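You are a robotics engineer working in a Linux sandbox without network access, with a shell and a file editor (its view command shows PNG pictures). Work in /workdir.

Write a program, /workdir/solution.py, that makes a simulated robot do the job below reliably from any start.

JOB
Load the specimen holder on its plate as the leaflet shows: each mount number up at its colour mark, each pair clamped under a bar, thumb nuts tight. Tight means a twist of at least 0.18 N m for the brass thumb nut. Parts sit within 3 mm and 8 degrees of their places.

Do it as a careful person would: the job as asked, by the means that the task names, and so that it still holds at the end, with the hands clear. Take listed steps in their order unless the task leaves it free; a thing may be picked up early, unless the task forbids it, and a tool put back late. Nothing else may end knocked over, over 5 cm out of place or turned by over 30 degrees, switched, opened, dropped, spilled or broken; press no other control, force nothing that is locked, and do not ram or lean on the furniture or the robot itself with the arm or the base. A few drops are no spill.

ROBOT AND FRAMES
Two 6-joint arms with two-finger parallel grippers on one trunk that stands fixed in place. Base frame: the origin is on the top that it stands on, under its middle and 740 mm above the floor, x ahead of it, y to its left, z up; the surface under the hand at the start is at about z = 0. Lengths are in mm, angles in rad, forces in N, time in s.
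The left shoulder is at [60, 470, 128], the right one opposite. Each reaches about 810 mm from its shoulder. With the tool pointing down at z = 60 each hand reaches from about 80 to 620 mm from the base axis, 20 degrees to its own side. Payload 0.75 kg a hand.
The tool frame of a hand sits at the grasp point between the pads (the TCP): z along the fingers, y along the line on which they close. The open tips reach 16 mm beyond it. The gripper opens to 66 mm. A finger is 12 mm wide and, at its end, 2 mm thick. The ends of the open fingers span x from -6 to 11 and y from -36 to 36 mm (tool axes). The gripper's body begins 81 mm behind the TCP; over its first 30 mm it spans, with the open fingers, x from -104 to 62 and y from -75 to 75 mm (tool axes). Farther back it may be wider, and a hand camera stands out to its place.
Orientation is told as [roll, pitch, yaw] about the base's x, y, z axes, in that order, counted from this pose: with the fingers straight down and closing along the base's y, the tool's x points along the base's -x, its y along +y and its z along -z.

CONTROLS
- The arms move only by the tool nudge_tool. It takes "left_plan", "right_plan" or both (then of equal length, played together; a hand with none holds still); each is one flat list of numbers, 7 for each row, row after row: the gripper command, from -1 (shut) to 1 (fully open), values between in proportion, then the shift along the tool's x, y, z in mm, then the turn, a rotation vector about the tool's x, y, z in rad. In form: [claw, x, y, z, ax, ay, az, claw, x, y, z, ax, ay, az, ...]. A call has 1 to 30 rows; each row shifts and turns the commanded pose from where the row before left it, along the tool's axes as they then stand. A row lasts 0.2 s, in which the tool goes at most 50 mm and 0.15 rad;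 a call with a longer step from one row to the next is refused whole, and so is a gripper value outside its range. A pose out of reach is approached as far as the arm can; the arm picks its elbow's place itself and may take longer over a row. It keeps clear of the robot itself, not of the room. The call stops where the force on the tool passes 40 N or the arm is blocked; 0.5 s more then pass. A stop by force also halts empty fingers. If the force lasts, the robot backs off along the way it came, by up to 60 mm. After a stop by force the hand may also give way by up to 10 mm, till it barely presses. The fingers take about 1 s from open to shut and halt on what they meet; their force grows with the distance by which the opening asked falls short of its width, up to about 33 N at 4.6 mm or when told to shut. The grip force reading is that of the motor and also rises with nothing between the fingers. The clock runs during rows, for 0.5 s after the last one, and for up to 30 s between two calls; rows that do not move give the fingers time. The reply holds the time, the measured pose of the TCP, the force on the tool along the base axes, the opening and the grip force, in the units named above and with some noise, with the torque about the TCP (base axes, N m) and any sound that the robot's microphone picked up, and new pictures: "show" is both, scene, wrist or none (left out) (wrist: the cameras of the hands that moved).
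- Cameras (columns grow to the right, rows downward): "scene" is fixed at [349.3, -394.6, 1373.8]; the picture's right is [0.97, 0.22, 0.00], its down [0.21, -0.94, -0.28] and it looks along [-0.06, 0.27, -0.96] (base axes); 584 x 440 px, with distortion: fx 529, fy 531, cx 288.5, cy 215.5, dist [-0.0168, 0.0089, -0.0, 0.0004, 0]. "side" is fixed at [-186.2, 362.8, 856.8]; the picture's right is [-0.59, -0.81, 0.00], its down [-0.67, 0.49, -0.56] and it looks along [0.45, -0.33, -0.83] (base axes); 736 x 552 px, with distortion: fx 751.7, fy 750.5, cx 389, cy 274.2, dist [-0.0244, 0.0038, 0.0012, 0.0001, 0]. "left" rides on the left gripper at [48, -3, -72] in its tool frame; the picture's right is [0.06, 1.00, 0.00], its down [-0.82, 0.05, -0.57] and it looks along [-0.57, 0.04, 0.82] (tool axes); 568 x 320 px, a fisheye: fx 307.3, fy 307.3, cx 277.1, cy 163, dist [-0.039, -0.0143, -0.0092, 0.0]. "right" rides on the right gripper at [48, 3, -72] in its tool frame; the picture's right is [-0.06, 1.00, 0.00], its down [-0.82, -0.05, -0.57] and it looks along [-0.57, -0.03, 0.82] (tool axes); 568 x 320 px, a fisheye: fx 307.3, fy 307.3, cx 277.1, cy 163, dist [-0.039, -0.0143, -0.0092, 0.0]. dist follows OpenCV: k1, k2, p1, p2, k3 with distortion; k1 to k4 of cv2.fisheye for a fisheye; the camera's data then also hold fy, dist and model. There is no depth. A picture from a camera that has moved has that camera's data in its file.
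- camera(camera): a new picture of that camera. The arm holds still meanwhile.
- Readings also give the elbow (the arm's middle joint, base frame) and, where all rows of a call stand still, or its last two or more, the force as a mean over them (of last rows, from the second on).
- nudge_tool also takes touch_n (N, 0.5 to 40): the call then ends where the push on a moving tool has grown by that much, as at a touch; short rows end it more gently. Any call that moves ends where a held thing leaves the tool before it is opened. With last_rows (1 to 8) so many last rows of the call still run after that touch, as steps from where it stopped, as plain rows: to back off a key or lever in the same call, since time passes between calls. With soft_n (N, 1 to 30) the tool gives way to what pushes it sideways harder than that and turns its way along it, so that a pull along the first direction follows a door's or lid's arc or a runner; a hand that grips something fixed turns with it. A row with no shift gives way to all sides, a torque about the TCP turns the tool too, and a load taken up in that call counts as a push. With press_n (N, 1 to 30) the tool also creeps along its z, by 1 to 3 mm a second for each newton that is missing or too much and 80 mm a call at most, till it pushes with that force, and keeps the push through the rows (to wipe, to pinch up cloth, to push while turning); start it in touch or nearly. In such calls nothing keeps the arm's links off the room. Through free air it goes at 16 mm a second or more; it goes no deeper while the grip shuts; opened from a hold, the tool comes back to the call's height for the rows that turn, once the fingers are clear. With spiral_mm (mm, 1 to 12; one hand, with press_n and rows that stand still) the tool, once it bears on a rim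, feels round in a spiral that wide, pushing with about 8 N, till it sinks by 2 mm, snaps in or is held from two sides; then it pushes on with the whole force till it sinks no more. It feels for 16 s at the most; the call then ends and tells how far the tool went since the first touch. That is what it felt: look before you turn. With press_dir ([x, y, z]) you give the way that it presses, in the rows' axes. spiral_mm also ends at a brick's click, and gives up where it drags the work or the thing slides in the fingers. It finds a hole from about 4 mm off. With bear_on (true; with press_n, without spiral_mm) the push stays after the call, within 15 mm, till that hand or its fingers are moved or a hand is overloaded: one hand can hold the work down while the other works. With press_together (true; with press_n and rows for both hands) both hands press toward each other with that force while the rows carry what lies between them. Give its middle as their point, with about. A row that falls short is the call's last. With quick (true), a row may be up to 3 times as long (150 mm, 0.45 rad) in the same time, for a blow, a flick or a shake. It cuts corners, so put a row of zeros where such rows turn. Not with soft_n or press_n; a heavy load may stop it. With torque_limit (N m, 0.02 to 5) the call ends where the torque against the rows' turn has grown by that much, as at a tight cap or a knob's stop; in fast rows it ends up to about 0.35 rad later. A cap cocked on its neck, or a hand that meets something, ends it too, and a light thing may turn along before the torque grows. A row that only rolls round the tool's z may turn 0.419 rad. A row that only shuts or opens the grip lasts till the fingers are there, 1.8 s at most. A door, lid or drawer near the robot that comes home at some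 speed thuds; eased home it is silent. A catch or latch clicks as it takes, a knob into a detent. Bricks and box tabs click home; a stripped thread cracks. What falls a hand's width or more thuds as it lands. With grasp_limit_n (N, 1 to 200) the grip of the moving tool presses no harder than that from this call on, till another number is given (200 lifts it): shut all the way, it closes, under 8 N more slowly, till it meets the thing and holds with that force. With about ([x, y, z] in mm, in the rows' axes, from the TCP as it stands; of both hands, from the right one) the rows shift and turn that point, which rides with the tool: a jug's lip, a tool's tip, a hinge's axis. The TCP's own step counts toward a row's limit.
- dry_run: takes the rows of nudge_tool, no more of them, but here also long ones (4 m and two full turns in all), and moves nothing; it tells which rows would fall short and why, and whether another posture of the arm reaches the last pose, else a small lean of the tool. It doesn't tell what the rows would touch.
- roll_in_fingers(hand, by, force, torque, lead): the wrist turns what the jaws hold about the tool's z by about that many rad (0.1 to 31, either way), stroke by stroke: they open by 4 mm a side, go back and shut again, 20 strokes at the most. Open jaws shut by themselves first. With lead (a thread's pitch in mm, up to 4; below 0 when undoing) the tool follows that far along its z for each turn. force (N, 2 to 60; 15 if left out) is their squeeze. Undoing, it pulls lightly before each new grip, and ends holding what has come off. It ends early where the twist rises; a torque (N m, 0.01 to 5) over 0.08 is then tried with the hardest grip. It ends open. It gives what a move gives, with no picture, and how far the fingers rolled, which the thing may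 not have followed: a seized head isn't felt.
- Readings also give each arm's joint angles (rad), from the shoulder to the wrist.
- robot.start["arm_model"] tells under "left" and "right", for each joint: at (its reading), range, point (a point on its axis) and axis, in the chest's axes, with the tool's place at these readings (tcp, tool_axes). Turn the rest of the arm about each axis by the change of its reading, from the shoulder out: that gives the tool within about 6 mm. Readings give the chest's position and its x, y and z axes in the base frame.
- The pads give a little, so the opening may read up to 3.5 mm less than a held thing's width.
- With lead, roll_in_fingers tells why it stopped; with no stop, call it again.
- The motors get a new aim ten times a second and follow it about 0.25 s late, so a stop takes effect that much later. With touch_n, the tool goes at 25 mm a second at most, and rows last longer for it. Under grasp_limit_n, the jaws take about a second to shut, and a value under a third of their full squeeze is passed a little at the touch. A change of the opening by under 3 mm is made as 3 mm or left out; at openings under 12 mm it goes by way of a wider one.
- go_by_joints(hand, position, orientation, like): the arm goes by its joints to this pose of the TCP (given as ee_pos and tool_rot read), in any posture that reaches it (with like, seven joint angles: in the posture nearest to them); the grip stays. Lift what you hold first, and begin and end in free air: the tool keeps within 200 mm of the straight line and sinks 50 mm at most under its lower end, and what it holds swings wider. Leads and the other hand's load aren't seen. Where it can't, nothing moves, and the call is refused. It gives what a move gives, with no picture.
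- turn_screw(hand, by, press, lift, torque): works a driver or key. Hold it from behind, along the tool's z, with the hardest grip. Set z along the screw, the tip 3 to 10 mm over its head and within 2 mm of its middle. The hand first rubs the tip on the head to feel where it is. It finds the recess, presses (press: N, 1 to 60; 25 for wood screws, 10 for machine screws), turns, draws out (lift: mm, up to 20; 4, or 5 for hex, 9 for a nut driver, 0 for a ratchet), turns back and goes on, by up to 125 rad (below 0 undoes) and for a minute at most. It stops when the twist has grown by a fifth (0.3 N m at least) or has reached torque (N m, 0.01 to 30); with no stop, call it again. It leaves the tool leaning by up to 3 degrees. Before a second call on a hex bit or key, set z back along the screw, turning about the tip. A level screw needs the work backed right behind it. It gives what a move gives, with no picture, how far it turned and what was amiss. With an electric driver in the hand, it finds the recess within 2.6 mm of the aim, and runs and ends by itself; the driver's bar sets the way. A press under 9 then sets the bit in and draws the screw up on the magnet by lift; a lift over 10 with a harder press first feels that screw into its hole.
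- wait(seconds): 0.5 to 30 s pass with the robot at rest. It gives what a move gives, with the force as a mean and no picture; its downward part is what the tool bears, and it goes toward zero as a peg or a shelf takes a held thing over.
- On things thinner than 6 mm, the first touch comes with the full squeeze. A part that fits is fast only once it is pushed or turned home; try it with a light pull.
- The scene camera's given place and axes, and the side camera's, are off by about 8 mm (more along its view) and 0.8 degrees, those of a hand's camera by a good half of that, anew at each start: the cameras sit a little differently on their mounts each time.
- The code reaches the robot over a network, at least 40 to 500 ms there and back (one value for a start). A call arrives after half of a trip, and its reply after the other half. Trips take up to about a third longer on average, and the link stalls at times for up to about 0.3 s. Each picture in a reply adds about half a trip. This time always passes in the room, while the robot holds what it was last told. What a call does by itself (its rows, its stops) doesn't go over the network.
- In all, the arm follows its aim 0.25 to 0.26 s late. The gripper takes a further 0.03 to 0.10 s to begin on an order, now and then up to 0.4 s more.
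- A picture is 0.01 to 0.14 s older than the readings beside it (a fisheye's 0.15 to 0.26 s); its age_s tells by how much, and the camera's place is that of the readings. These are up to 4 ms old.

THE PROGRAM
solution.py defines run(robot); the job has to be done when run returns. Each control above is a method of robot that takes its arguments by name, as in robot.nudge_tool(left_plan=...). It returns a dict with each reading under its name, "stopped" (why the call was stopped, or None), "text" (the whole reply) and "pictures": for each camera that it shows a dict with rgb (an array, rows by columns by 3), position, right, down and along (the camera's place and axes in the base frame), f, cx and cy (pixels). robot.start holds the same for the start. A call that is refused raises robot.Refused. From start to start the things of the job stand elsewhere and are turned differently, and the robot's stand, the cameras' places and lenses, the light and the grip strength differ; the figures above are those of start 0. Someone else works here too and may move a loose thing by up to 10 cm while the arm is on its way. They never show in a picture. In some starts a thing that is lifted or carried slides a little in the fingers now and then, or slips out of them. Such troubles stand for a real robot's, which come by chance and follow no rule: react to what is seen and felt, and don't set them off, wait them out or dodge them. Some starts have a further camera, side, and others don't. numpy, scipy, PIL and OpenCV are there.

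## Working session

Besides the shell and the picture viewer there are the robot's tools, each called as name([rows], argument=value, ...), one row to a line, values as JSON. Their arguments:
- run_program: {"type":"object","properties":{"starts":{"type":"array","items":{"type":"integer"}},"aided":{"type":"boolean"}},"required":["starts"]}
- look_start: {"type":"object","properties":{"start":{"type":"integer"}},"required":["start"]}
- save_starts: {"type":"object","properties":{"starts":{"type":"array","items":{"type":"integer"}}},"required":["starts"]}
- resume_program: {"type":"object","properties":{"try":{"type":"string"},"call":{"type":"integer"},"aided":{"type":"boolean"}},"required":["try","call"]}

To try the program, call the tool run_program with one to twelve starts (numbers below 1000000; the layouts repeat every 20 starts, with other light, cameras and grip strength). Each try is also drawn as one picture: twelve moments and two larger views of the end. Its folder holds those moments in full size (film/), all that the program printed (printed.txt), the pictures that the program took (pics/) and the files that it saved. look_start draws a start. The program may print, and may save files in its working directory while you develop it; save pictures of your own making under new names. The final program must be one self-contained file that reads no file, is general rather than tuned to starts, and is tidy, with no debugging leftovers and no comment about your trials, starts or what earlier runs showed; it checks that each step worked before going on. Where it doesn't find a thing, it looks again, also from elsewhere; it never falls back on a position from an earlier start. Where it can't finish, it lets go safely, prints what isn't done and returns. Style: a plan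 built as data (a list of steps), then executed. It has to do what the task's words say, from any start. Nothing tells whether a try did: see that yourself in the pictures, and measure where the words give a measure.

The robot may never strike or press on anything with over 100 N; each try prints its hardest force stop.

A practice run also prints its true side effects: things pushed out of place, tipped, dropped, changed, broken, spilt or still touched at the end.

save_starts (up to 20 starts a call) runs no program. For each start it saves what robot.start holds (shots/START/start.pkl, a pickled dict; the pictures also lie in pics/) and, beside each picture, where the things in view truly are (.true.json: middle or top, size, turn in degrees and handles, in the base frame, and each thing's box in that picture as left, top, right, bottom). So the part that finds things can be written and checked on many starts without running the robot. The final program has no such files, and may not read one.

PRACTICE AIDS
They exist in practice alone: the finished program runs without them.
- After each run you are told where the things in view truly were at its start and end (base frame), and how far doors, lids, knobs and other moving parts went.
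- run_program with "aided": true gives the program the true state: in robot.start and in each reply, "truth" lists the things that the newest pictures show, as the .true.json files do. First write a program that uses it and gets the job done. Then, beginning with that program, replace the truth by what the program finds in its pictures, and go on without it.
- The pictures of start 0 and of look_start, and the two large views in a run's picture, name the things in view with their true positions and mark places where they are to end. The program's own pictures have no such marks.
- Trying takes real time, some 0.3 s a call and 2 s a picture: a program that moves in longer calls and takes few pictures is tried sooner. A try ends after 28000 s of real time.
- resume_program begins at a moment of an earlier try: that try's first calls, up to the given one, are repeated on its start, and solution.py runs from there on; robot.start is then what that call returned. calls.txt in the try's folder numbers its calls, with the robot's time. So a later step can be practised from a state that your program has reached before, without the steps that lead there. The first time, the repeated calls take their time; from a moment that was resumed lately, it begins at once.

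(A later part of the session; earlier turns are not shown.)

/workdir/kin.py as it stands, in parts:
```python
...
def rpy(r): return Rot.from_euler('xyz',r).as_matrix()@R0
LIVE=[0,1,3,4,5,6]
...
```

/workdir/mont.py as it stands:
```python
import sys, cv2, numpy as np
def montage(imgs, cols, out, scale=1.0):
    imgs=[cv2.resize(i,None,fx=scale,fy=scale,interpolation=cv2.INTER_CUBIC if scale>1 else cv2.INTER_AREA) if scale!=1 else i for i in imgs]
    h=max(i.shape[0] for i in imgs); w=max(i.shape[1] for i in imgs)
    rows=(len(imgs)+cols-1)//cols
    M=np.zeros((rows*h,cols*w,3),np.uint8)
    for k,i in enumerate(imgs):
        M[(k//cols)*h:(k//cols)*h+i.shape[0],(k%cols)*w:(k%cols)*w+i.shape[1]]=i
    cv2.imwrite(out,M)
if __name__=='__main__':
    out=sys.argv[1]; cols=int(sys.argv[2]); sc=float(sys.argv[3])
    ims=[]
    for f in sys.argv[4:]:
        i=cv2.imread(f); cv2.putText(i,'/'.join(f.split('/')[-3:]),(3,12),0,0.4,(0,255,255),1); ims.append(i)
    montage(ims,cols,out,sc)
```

run_program(starts=[0,1,7], aided=true)

```text
start 0: the program ran to its end; ended at 80 s after 68 calls; force stops 0; side effects: none; picture: runs/004_start0/film.png
truly, at the start (base frame, mm): six-place holder disc middle [320.0, 160.0, 41.0], turned -90.0 degrees; red bolt section mount middle [254.0, -186.0, 23.0], turned -54.0 degrees; red bolt section mount middle [424.0, -277.0, 23.0], turned 18.0 degrees; mount clamp bar middle [265.0, 300.0, 25.0], turned -90.0 degrees; green bolt section mount middle [357.0, -225.0, 23.0], turned -34.0 degrees; green bolt section mount middle [248.0, -335.0, 23.0], turned -45.0 degrees; mount clamp bar middle [320.0, 300.0, 25.0], turned -90.0 degrees; black bolt section mount middle [380.0, -165.0, 23.0], turned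 109.0 degrees; black bolt section mount middle [270.0, -235.0, 23.0], turned -90.0 degrees; mount clamp bar middle [375.0, 300.0, 25.0], turned -90.0 degrees; brass thumb nut middle [231.0, -418.0, 20.0], turned -14.0 degrees; brass thumb nut middle [320.0, -365.0, 20.0], turned -90.0 degrees; brass thumb nut middle [419.0, -410.0, 20.0], turned -91.0 degrees; loading plate middle [320.0, -35.0, 26.0], turned -90.0 degrees; specimen holder work board middle [310.0, -35.0, 10.0], turned -90.0 degrees; specimen holder leaflet middle [545.0, -35.0, 133.0], turned -90.0 degrees
truly, at the end (base frame, mm): six-place holder disc middle [320.0, 160.0, 41.0], turned -90.0 degrees; red bolt section mount middle [254.0, -186.0, 23.0], turned -54.0 degrees; red bolt section mount middle [424.0, -277.0, 23.0], turned 18.0 degrees; mount clamp bar middle [265.0, 300.0, 25.0], turned -90.0 degrees; green bolt section mount middle [357.0, -225.0, 23.0], turned -34.0 degrees; green bolt section mount middle [245.0, -335.0, 23.0], turned -44.0 degrees; mount clamp bar middle [320.0, 300.0, 25.0], turned -90.0 degrees; black bolt section mount middle [380.0, -165.0, 23.0], turned 109.0 degrees; black bolt section mount middle [270.0, -235.0, 23.0], turned -90.0 degrees; mount clamp bar middle [375.0, 300.0, 25.0], turned -90.0 degrees; brass thumb nut middle [231.0, -418.0, 20.0], turned -14.0 degrees; brass thumb nut middle [320.0, -365.0, 20.0], turned -90.0 degrees; brass thumb nut middle [419.0, -410.0, 20.0], turned -91.0 degrees; orange cloth middle [279.0, -532.0, 22.0], its own corners [[346.0, -505.0, 17.0], [326.0, -617.0, 22.0], [333.0, -561.0, 52.0], [242.0, -446.0, 1.0]], 22% lying open; specimen holder leaflet middle [545.0, -35.0, 133.0], turned -90.0 degrees; loading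 plate middle [320.0, -35.0, 26.0], turned -90.0 degrees

start 1: the program ran to its end; ended at 84 s after 68 calls; force stops 0; side effects: none; picture: runs/004_start1/film.png
truly, at the start (base frame, mm): six-place holder disc middle [320.0, 260.0, 41.0], turned -90.0 degrees; red bolt section mount middle [301.0, -57.0, 23.0], turned -46.0 degrees; red bolt section mount middle [363.0, -214.0, 23.0], turned 38.0 degrees; mount clamp bar middle [265.0, 400.0, 25.0], turned -90.0 degrees; green bolt section mount middle [360.0, -135.0, 23.0], turned -90.0 degrees; green bolt section mount middle [251.0, -192.0, 23.0], turned 7.0 degrees; mount clamp bar middle [320.0, 400.0, 25.0], turned -90.0 degrees; black bolt section mount middle [366.0, -86.0, 23.0], turned -108.0 degrees; black bolt section mount middle [270.0, -135.0, 23.0], turned -90.0 degrees; mount clamp bar middle [375.0, 400.0, 25.0], turned -90.0 degrees; brass thumb nut middle [260.0, -265.0, 20.0], turned -90.0 degrees; brass thumb nut middle [337.0, -284.0, 20.0], turned -55.0 degrees; brass thumb nut middle [426.0, -271.0, 20.0], turned 126.0 degrees; orange cloth middle [279.0, -432.0, 22.0], its own corners [[346.0, -405.0, 17.0], [326.0, -517.0, 22.0], [333.0, -461.0, 52.0], [242.0, -346.0, 1.0]], 22% lying open
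truly, at the end (base frame, mm): six-place holder disc middle [320.0, 260.0, 41.0], turned -90.0 degrees; red bolt section mount middle [301.0, -57.0, 23.0], turned -46.0 degrees; red bolt section mount middle [363.0, -214.0, 23.0], turned 38.0 degrees; mount clamp bar middle [265.0, 400.0, 25.0], turned -90.0 degrees; green bolt section mount middle [360.0, -135.0, 23.0], turned -90.0 degrees; green bolt section mount middle [251.0, -192.0, 23.0], turned 7.0 degrees; mount clamp bar middle [320.0, 400.0, 25.0], turned -90.0 degrees; black bolt section mount middle [366.0, -86.0, 23.0], turned -108.0 degrees; black bolt section mount middle [270.0, -135.0, 23.0], turned -90.0 degrees; mount clamp bar middle [375.0, 400.0, 25.0], turned -90.0 degrees; brass thumb nut middle [260.0, -265.0, 20.0], turned -90.0 degrees; brass thumb nut middle [337.0, -284.0, 20.0], turned -55.0 degrees; brass thumb nut middle [426.0, -271.0, 20.0], turned 126.0 degrees; specimen holder leaflet middle [545.0, 65.0, 133.0], turned -90.0 degrees; orange cloth middle [279.0, -432.0, 22.0], its own corners [[346.0, -405.0, 17.0], [326.0, -517.0, 22.0], [333.0, -461.0, 52.0], [242.0, -346.0, 1.0]], 22% lying open; loading plate middle [320.0, 65.0, 26.0], turned -90.0 degrees

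start 7: the program ran to its end; ended at 95 s after 68 calls; force stops 0; side effects: none; picture: runs/004_start7/film.png
truly, at the start (base frame, mm): six-place holder disc middle [320.0, 160.0, 41.0], turned -90.0 degrees; red bolt section mount middle [291.0, -167.0, 23.0], turned -126.0 degrees; red bolt section mount middle [360.0, -295.0, 23.0], turned -90.0 degrees; mount clamp bar middle [265.0, 300.0, 25.0], turned -90.0 degrees; green bolt section mount middle [386.0, -244.0, 23.0], turned -117.0 degrees; green bolt section mount middle [300.0, -323.0, 23.0], turned 140.0 degrees; mount clamp bar middle [320.0, 300.0, 25.0], turned -90.0 degrees; black bolt section mount middle [346.0, -157.0, 23.0], turned -122.0 degrees; black bolt section mount middle [270.0, -235.0, 23.0], turned -90.0 degrees; mount clamp bar middle [375.0, 300.0, 25.0], turned -90.0 degrees; brass thumb nut middle [215.0, -360.0, 20.0], turned 92.0 degrees; brass thumb nut middle [331.0, -398.0, 20.0], turned 155.0 degrees; brass thumb nut middle [388.0, -387.0, 20.0], turned -78.0 degrees; loading plate middle [320.0, -35.0, 26.0], turned -90.0 degrees; specimen holder work board middle [310.0, -35.0, 10.0], turned -90.0 degrees; specimen holder leaflet middle [545.0, -35.0, 133.0], turned -90.0 degrees
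truly, at the end (base frame, mm): six-place holder disc middle [320.0, 160.0, 41.0], turned -90.0 degrees; red bolt section mount middle [291.0, -167.0, 23.0], turned -126.0 degrees; red bolt section mount middle [360.0, -295.0, 23.0], turned -90.0 degrees; mount clamp bar middle [265.0, 300.0, 25.0], turned -90.0 degrees; green bolt section mount middle [386.0, -244.0, 23.0], turned -117.0 degrees; green bolt section mount middle [300.0, -323.0, 23.0], turned 140.0 degrees; mount clamp bar middle [320.0, 300.0, 25.0], turned -90.0 degrees; black bolt section mount middle [346.0, -157.0, 23.0], turned -122.0 degrees; black bolt section mount middle [321.0, -236.0, 23.0], turned -90.0 degrees; mount clamp bar middle [375.0, 300.0, 25.0], turned -90.0 degrees; brass thumb nut middle [215.0, -360.0, 20.0], turned 92.0 degrees; brass thumb nut middle [331.0, -398.0, 20.0], turned 155.0 degrees; brass thumb nut middle [388.0, -387.0, 20.0], turned -78.0 degrees; orange cloth middle [279.0, -532.0, 22.0], its own corners [[346.0, -505.0, 17.0], [326.0, -617.0, 22.0], [333.0, -561.0, 52.0], [242.0, -446.0, 1.0]], 22% lying open; specimen holder leaflet middle [545.0, -35.0, 133.0], turned -90.0 degrees; loading plate middle [320.0, -35.0, 26.0], turned -90.0 degrees
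```

```bash
cd /workdir; ls runs; ls -l --time-style=full-iso runs/*/log.pkl runs/*/solution.py; python3 mont.py v/m.png 3 1.15 $(ls runs/004_start0/pics/*left.png | tail -n +2 | head -15)
```

```text
002_start0
003_start0
004_start0
004_start1
004_start7
-rw-r--r-- 1 agent agent   884831 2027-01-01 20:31:46.695872492 +0000 runs/002_start0/log.pkl
-rw-r--r-- 1 agent agent     1408 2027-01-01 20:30:56.198897613 +0000 runs/002_start0/solution.py
-rw-r--r-- 1 agent agent  4035461 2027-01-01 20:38:12.331888757 +0000 runs/003_start0/log.pkl
-rw-r--r-- 1 agent agent      559 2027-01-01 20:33:58.125806307 +0000 runs/003_start0/solution.py
-rw-r--r-- 1 agent agent 21603134 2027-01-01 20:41:37.507897411 +0000 runs/004_start0/log.pkl
-rw-r--r-- 1 agent agent     1388 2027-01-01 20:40:09.547688318 +0000 runs/004_start0/solution.py
-rw-r--r-- 1 agent agent 21605908 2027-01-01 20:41:36.255897359 +0000 runs/004_start1/log.pkl
-rw-r--r-- 1 agent agent     1388 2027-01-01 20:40:08.422779484 +0000 runs/004_start1/solution.py
-rw-r--r-- 1 agent agent 21603307 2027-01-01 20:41:48.091897858 +0000 runs/004_start7/log.pkl
-rw-r--r-- 1 agent agent     1388 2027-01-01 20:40:10.338237714 +0000 runs/004_start7/solution.py
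```

View /workdir/v/m.png

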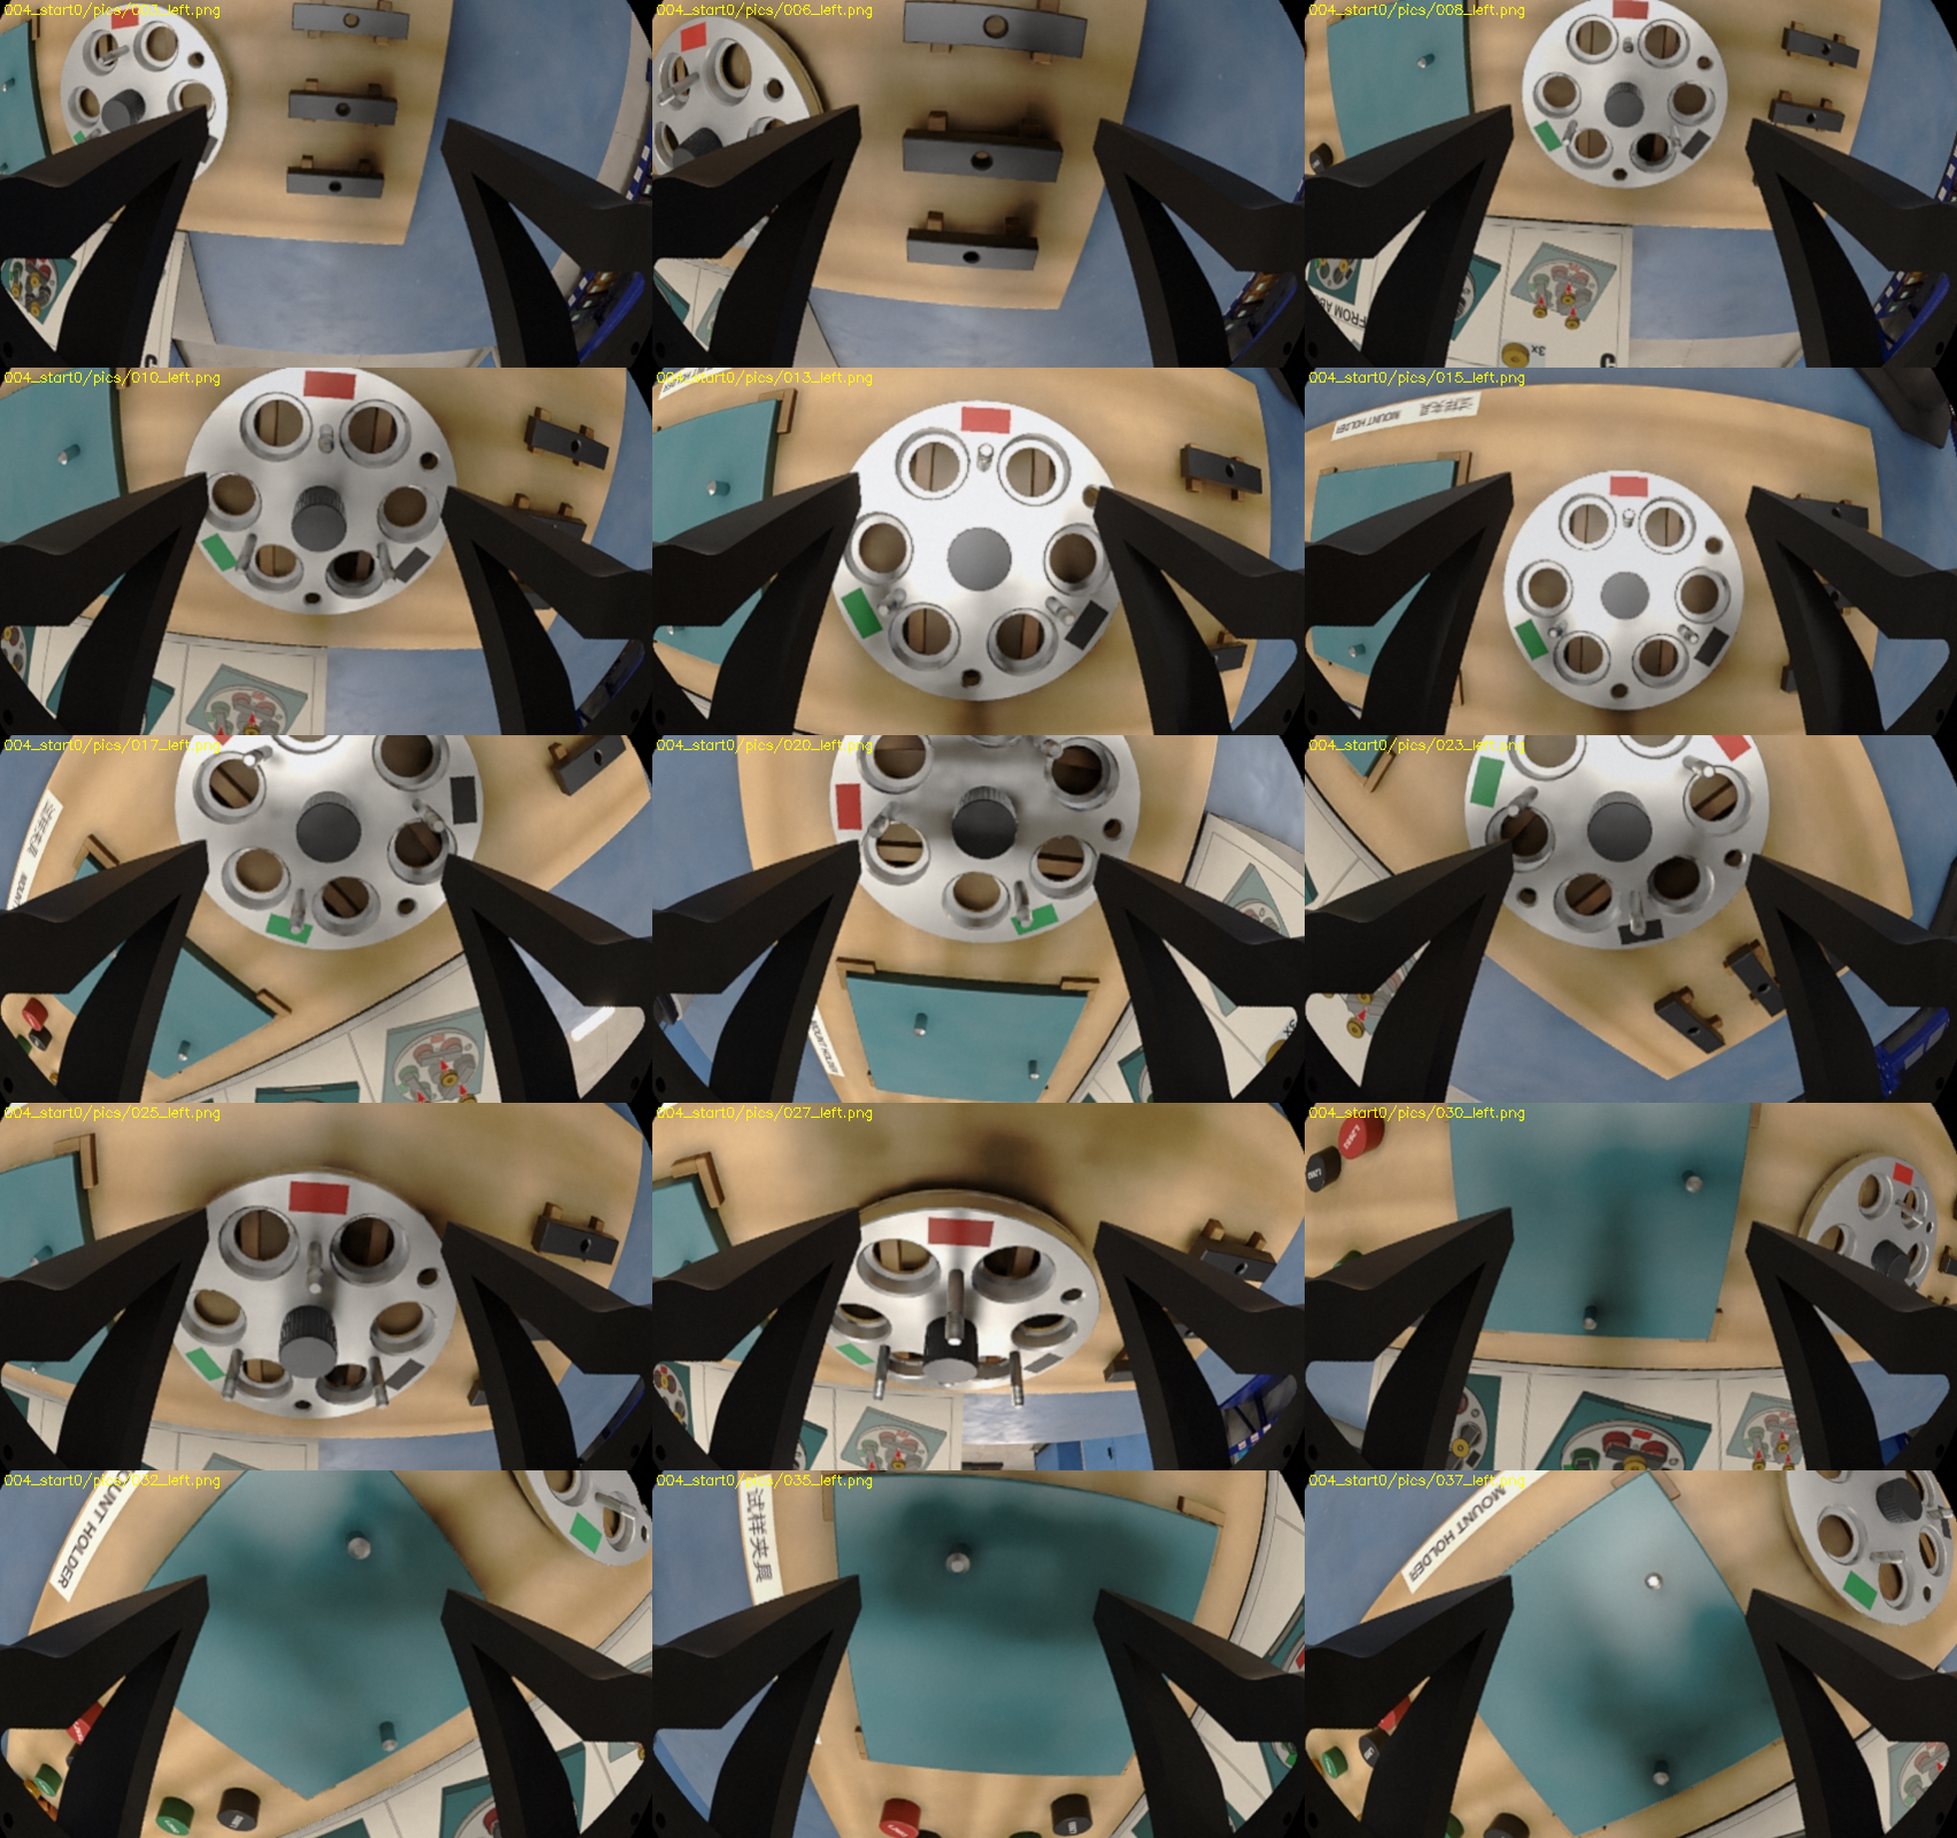

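```bash
cd /workdir; python3 -c "
import cv2,glob
from mont import montage
def c(f,x0,y0,x1,y1,s): return cv2.resize(cv2.imread(f)[y0:y1,x0:x1],None,fx=s,fy=s,interpolation=cv2.INTER_CUBIC)
d='runs/004_start1/pics/'
L=sorted(glob.glob(d+'*left.png'))[1:]; R=sorted(glob.glob(d+'*right.png'))[1:]
print(L,R)
montage([c(L[10],150,50,420,290,3.5),c(L[3],150,0,420,240,3.5),c(R[4],150,30,420,270,3.5),c(L[13],150,30,420,270,3.5)],2,'v/m.png')
"
```

```text
['runs/004_start1/pics/003_left.png', 'runs/004_start1/pics/006_left.png', 'runs/004_start1/pics/008_left.png', 'runs/004_start1/pics/010_left.png', 'runs/004_start1/pics/013_left.png', 'runs/004_start1/pics/015_left.png', 'runs/004_start1/pics/017_left.png', 'runs/004_start1/pics/020_left.png', 'runs/004_start1/pics/023_left.png', 'runs/004_start1/pics/025_left.png', 'runs/004_start1/pics/027_left.png', 'runs/004_start1/pics/030_left.png', 'runs/004_start1/pics/032_left.png', 'runs/004_start1/pics/035_left.png', 'runs/004_start1/pics/037_left.png', 'runs/004_start1/pics/040_left.png', 'runs/004_start1/pics/042_left.png', 'runs/004_start1/pics/044_left.png', 'runs/004_start1/pics/046_left.png'] ['runs/004_start1/pics/050_right.png', 'runs/004_start1/pics/052_right.png', 'runs/004_start1/pics/055_right.png', 'runs/004_start1/pics/057_right.png', 'runs/004_start1/pics/059_right.png', 'runs/004_start1/pics/062_right.png', 'runs/004_start1/pics/064_right.png', 'runs/004_start1/pics/067_right.png', 'runs/004_start1/pics/069_right.png', 'runs/004_start1/pics/071_right.png', 'runs/004_start1/pics/074_right.png', 'runs/004_start1/pics/076_right.png', 'runs/004_start1/pics/078_right.png']
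```

View /workdir/v/m.png

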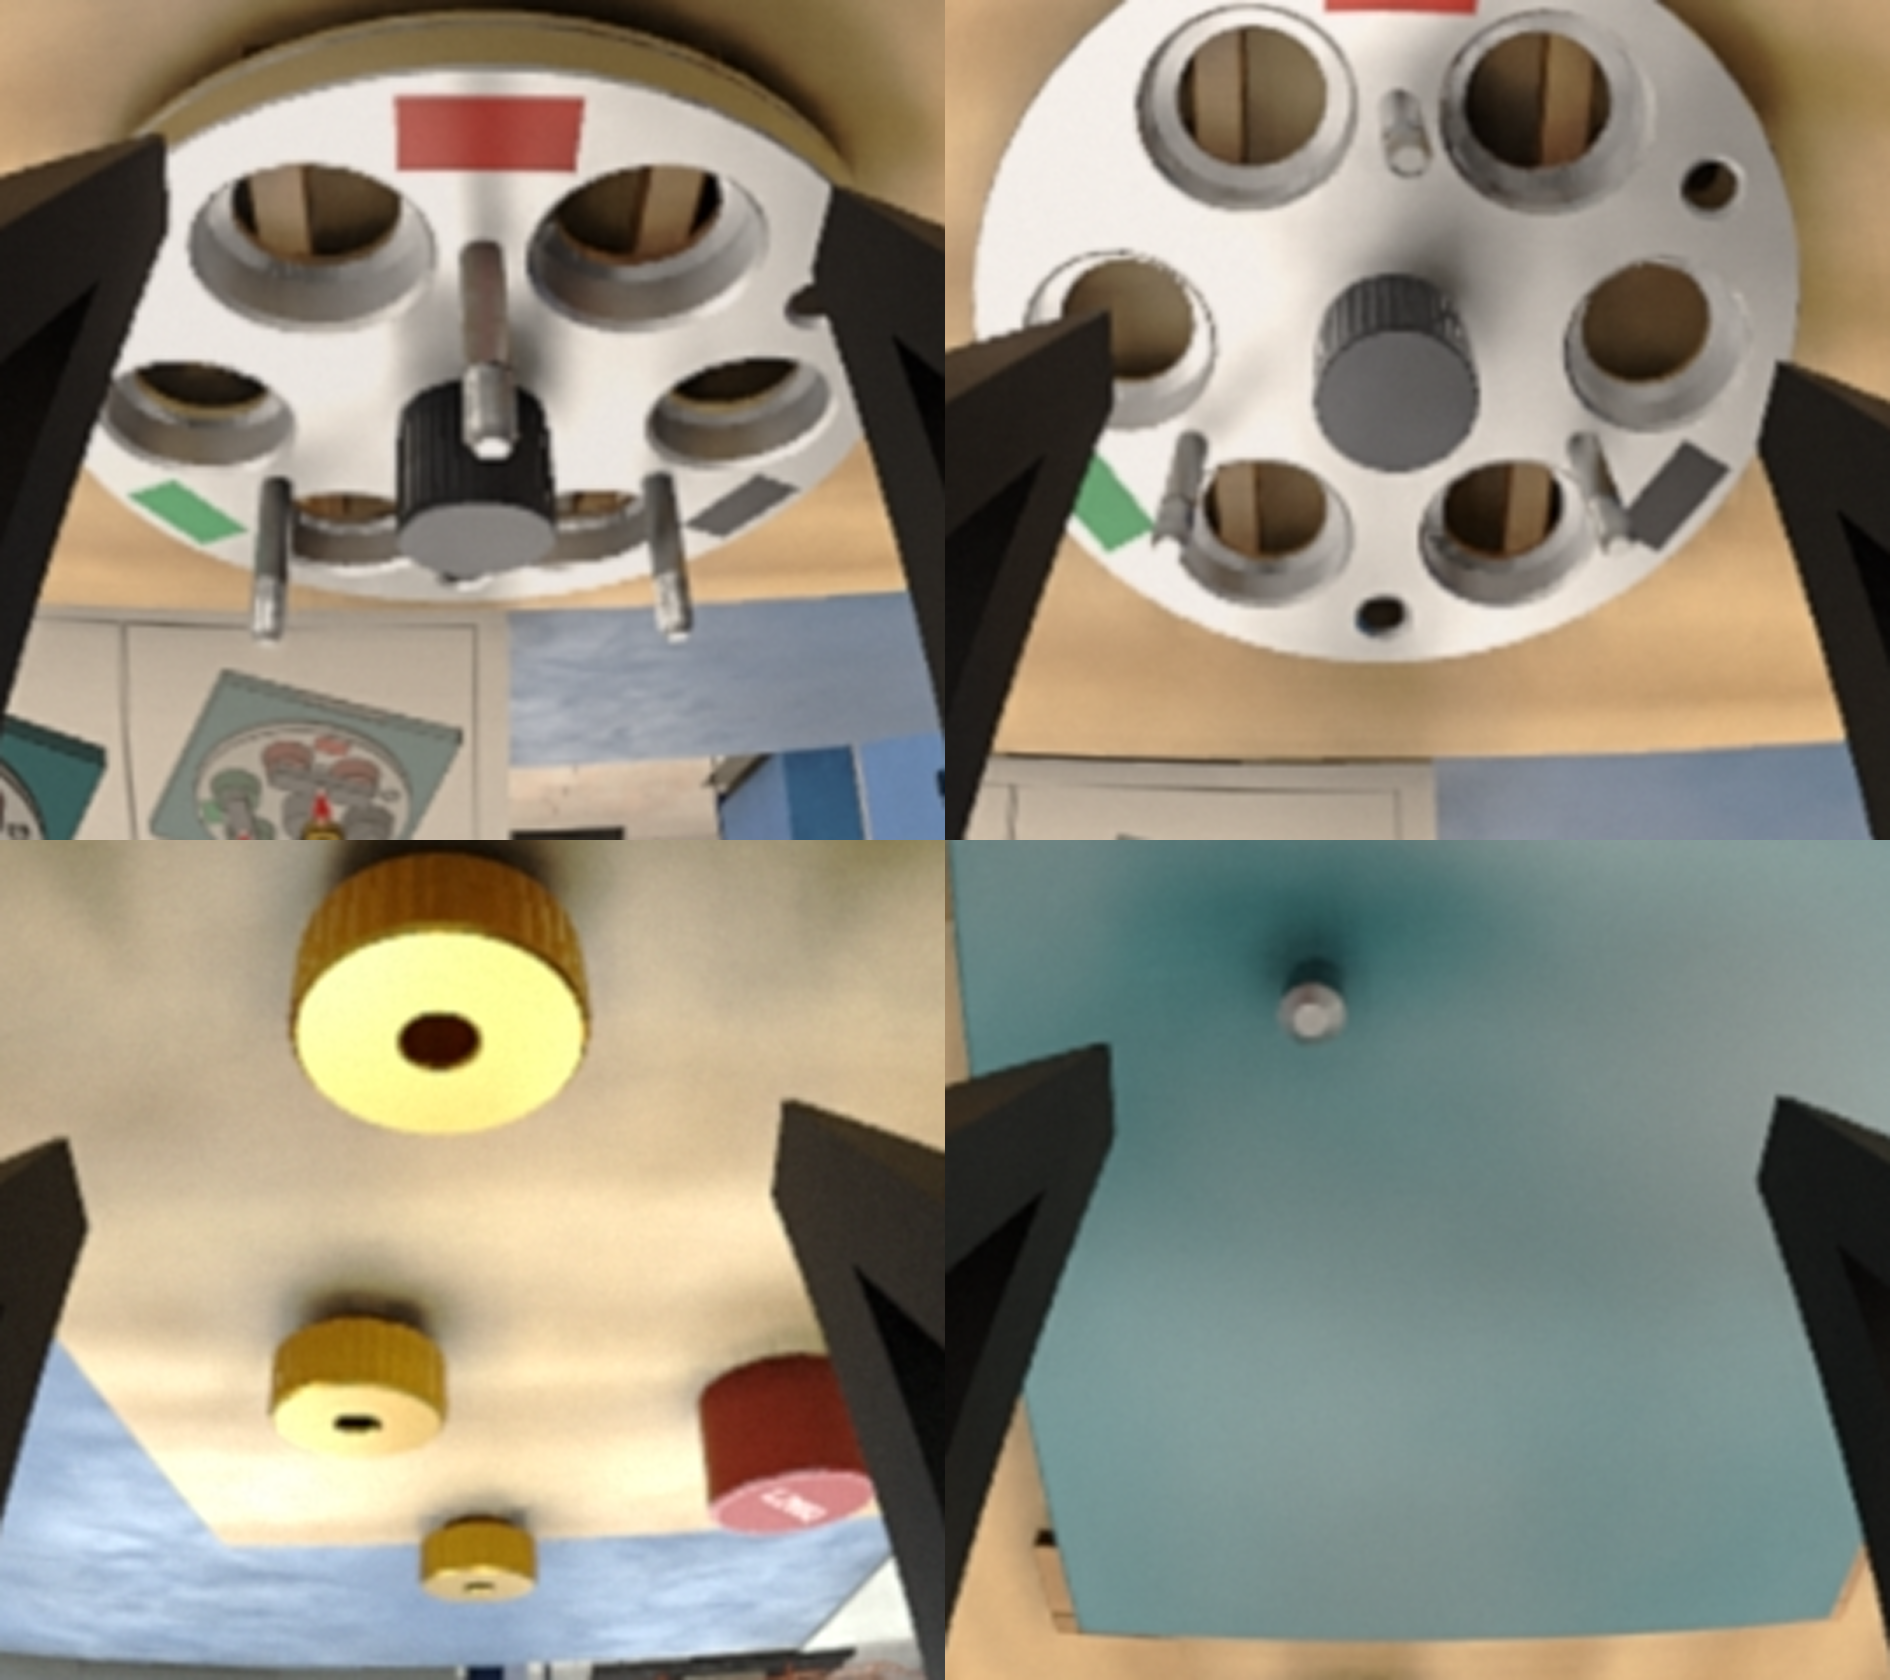

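```bash
cd /workdir; cat > vis0.py <<'EOF'
import numpy as np, cv2, pickle
from kin import *
from scipy.ndimage import map_coordinates
class View:
    def __init__(s,pic):
        s.pic=pic; s.rgb=pic['rgb']; s.p=np.array(pic['position'],float)
        s.R=Rot.from_matrix(np.c_[pic['right'],pic['down'],pic['along']]).as_matrix()
        s.f=np.array([pic['f'],pic.get('fy',pic['f'])]); s.c=np.array([pic['cx'],pic['cy']]); s.k=np.array(pic.get('dist',[0]*5)); s.fish=pic.get('model')=='fisheye'
        s.img=cv2.GaussianBlur(s.rgb.astype(np.float32),(0,0),0.7)
    def pix(s,C):
        x,y,z=C[...,0],C[...,1],C[...,2]; k=s.k
        if s.fish:
            r=np.hypot(x,y)+1e-9; t=np.minimum(np.arctan2(r,z),1.3); t2=t*t
            d=t*(1+t2*(k[0]+t2*(k[1]+t2*(k[2]+t2*k[3]))))/r
            u=np.stack([x*d,y*d],-1)
        else:
            x=x/z;y=y/z;r2=x*x+y*y; d=1+r2*(k[0]+r2*(k[1]+r2*k[4]))
            u=np.stack([x*d+2*k[2]*x*y+k[3]*(r2+2*x*x),y*d+k[2]*(r2+2*y*y)+2*k[3]*x*y],-1)
        return u*s.f+s.c
    def proj(s,P,p=None,R=None):
        p=s.p if p is None else p; R=s.R if R is None else R
        return s.pix((P-p)@R)
    def ray(s,uv):
        u=(np.asarray(uv,float)-s.c)/s.f; k=s.k
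        if s.fish:
            d=np.linalg.norm(u,axis=-1,keepdims=True)+1e-9; t=d.copy()
            for _ in range(12): t2=t*t; t=np.minimum(d/(1+t2*(k[0]+t2*(k[1]+t2*(k[2]+t2*k[3])))),1.3)
            return np.concatenate([u/d*np.sin(t),np.cos(t)],-1)
        v=u.copy()
        for _ in range(5): r2=(v*v).sum(-1,keepdims=True); v=u/(1+r2*(k[0]+r2*k[1]))
        v=np.concatenate([v,np.ones_like(v[...,:1])],-1); return v/np.linalg.norm(v,axis=-1,keepdims=True)
    def sample(s,uv):
        sh=uv.shape[:-1]; m=uv.reshape(-1,1,2).astype(np.float32)
        return np.concatenate([cv2.remap(s.img,m[i:i+30000],None,cv2.INTER_LINEAR,borderMode=cv2.BORDER_REPLICATE) for i in range(0,len(m),30000)]).reshape(sh+(3,))
def load(run,cams=('left','right')):
    log=pickle.load(open(run+'/log.pkl','rb')); out=[]; st={}
    for n,k,r in log:
        st.update(r)
        if n=='camera' and k['camera'] in cams:
            v=View(r['pictures'][k['camera']]); h=k['camera']; v.h=h
            if h in('left','right'):
                v.tp=np.array(st[h+'_ee_pos']); v.tR=rpy(st[h+'_tool_rot']); v.q=np.array(st[h+'_joint angles'])[LIVE]; v.gap=st[h+'_finger_gap']
            v.truth=r.get('truth'); out.append(v)
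    return log,out
def circle(c,r,z,n=24,a0=0,a1=2*np.pi):
    a=a0+(np.arange(n)+.5)/n*(a1-a0); P=np.c_[c[0]+r*np.cos(a),c[1]+r*np.sin(a),np.full(n,float(z))]; T=np.c_[-np.sin(a),np.cos(a),0*a]; return P,T
def poly(C,n=5):
    C=np.array(C,float); P=[];T=[]
    for a,b in zip(C,np.roll(C,-1,0)):
        t=(np.arange(n)+1)/(n+1); P.append(a+t[:,None]*(b-a)); T.append(np.tile((b-a)/np.linalg.norm(b-a),(n,1)))
    return np.vstack(P),np.vstack(T)
def draw(v,P,s=2,col=(255,255,0),im=None):
    if im is None: im=cv2.resize(v.rgb[...,::-1],None,fx=s,fy=s,interpolation=cv2.INTER_CUBIC)
    for u in (v.proj(P) if P.shape[-1]==3 else P): cv2.circle(im,(int((u[0]+.5)*s*4-2),int((u[1]+.5)*s*4-2)),4,col,-1,cv2.LINE_AA,2)
    return im
EOF
cat > t3.py <<'EOF'
from vis0 import *
from mont import montage
np.set_printoptions(precision=2,suppress=True,linewidth=200)
log,V=load('runs/004_start1')
for v in V[:2]+V[19:21]: print(v.h,v.tR.T@(v.p-v.tp),(v.tR.T@v.R).T.ravel(),v.pic['age_s'])
dy=100
def model():
    P=[circle((0,0),69,32,60)[0],circle((0,0),13,56)[0]]
    for i in range(6): a=np.radians(30+60*i); P.append(circle((45*np.cos(a),45*np.sin(a)),16,32)[0])
    for a in np.radians([0,120]): P.append(circle((59*np.cos(a),59*np.sin(a)),4.5,32,10)[0])
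    P=np.vstack(P)+[320,160+dy,0]
    return np.vstack([P,poly([[240,-115+dy,24],[400,-115+dy,24],[400,45+dy,24],[240,45+dy,24]],20)[0],poly([[180,-435+dy,12],[440,-435+dy,12],[440,365+dy,12],[180,365+dy,12]],100)[0]])
montage([draw(V[i],model(),1.5) for i in (2,4,7,11,24,26)],2,'v/m.png')
EOF
python3 t3.py
```

```text
left [ 46.31  -2.   -70.72] [ 0.06  1.    0.   -0.82  0.05 -0.57 -0.57  0.03  0.82] 0.237
left [ 46.31  -2.45 -70.72] [ 0.06  1.    0.   -0.82  0.05 -0.57 -0.57  0.03  0.82] 0.234
right [ 47.15   1.94 -72.05] [-0.06  1.    0.   -0.82 -0.05 -0.57 -0.57 -0.03  0.82] 0.157
right [ 47.28   2.43 -71.88] [-0.06  1.    0.   -0.82 -0.05 -0.57 -0.57 -0.04  0.82] 0.183
```

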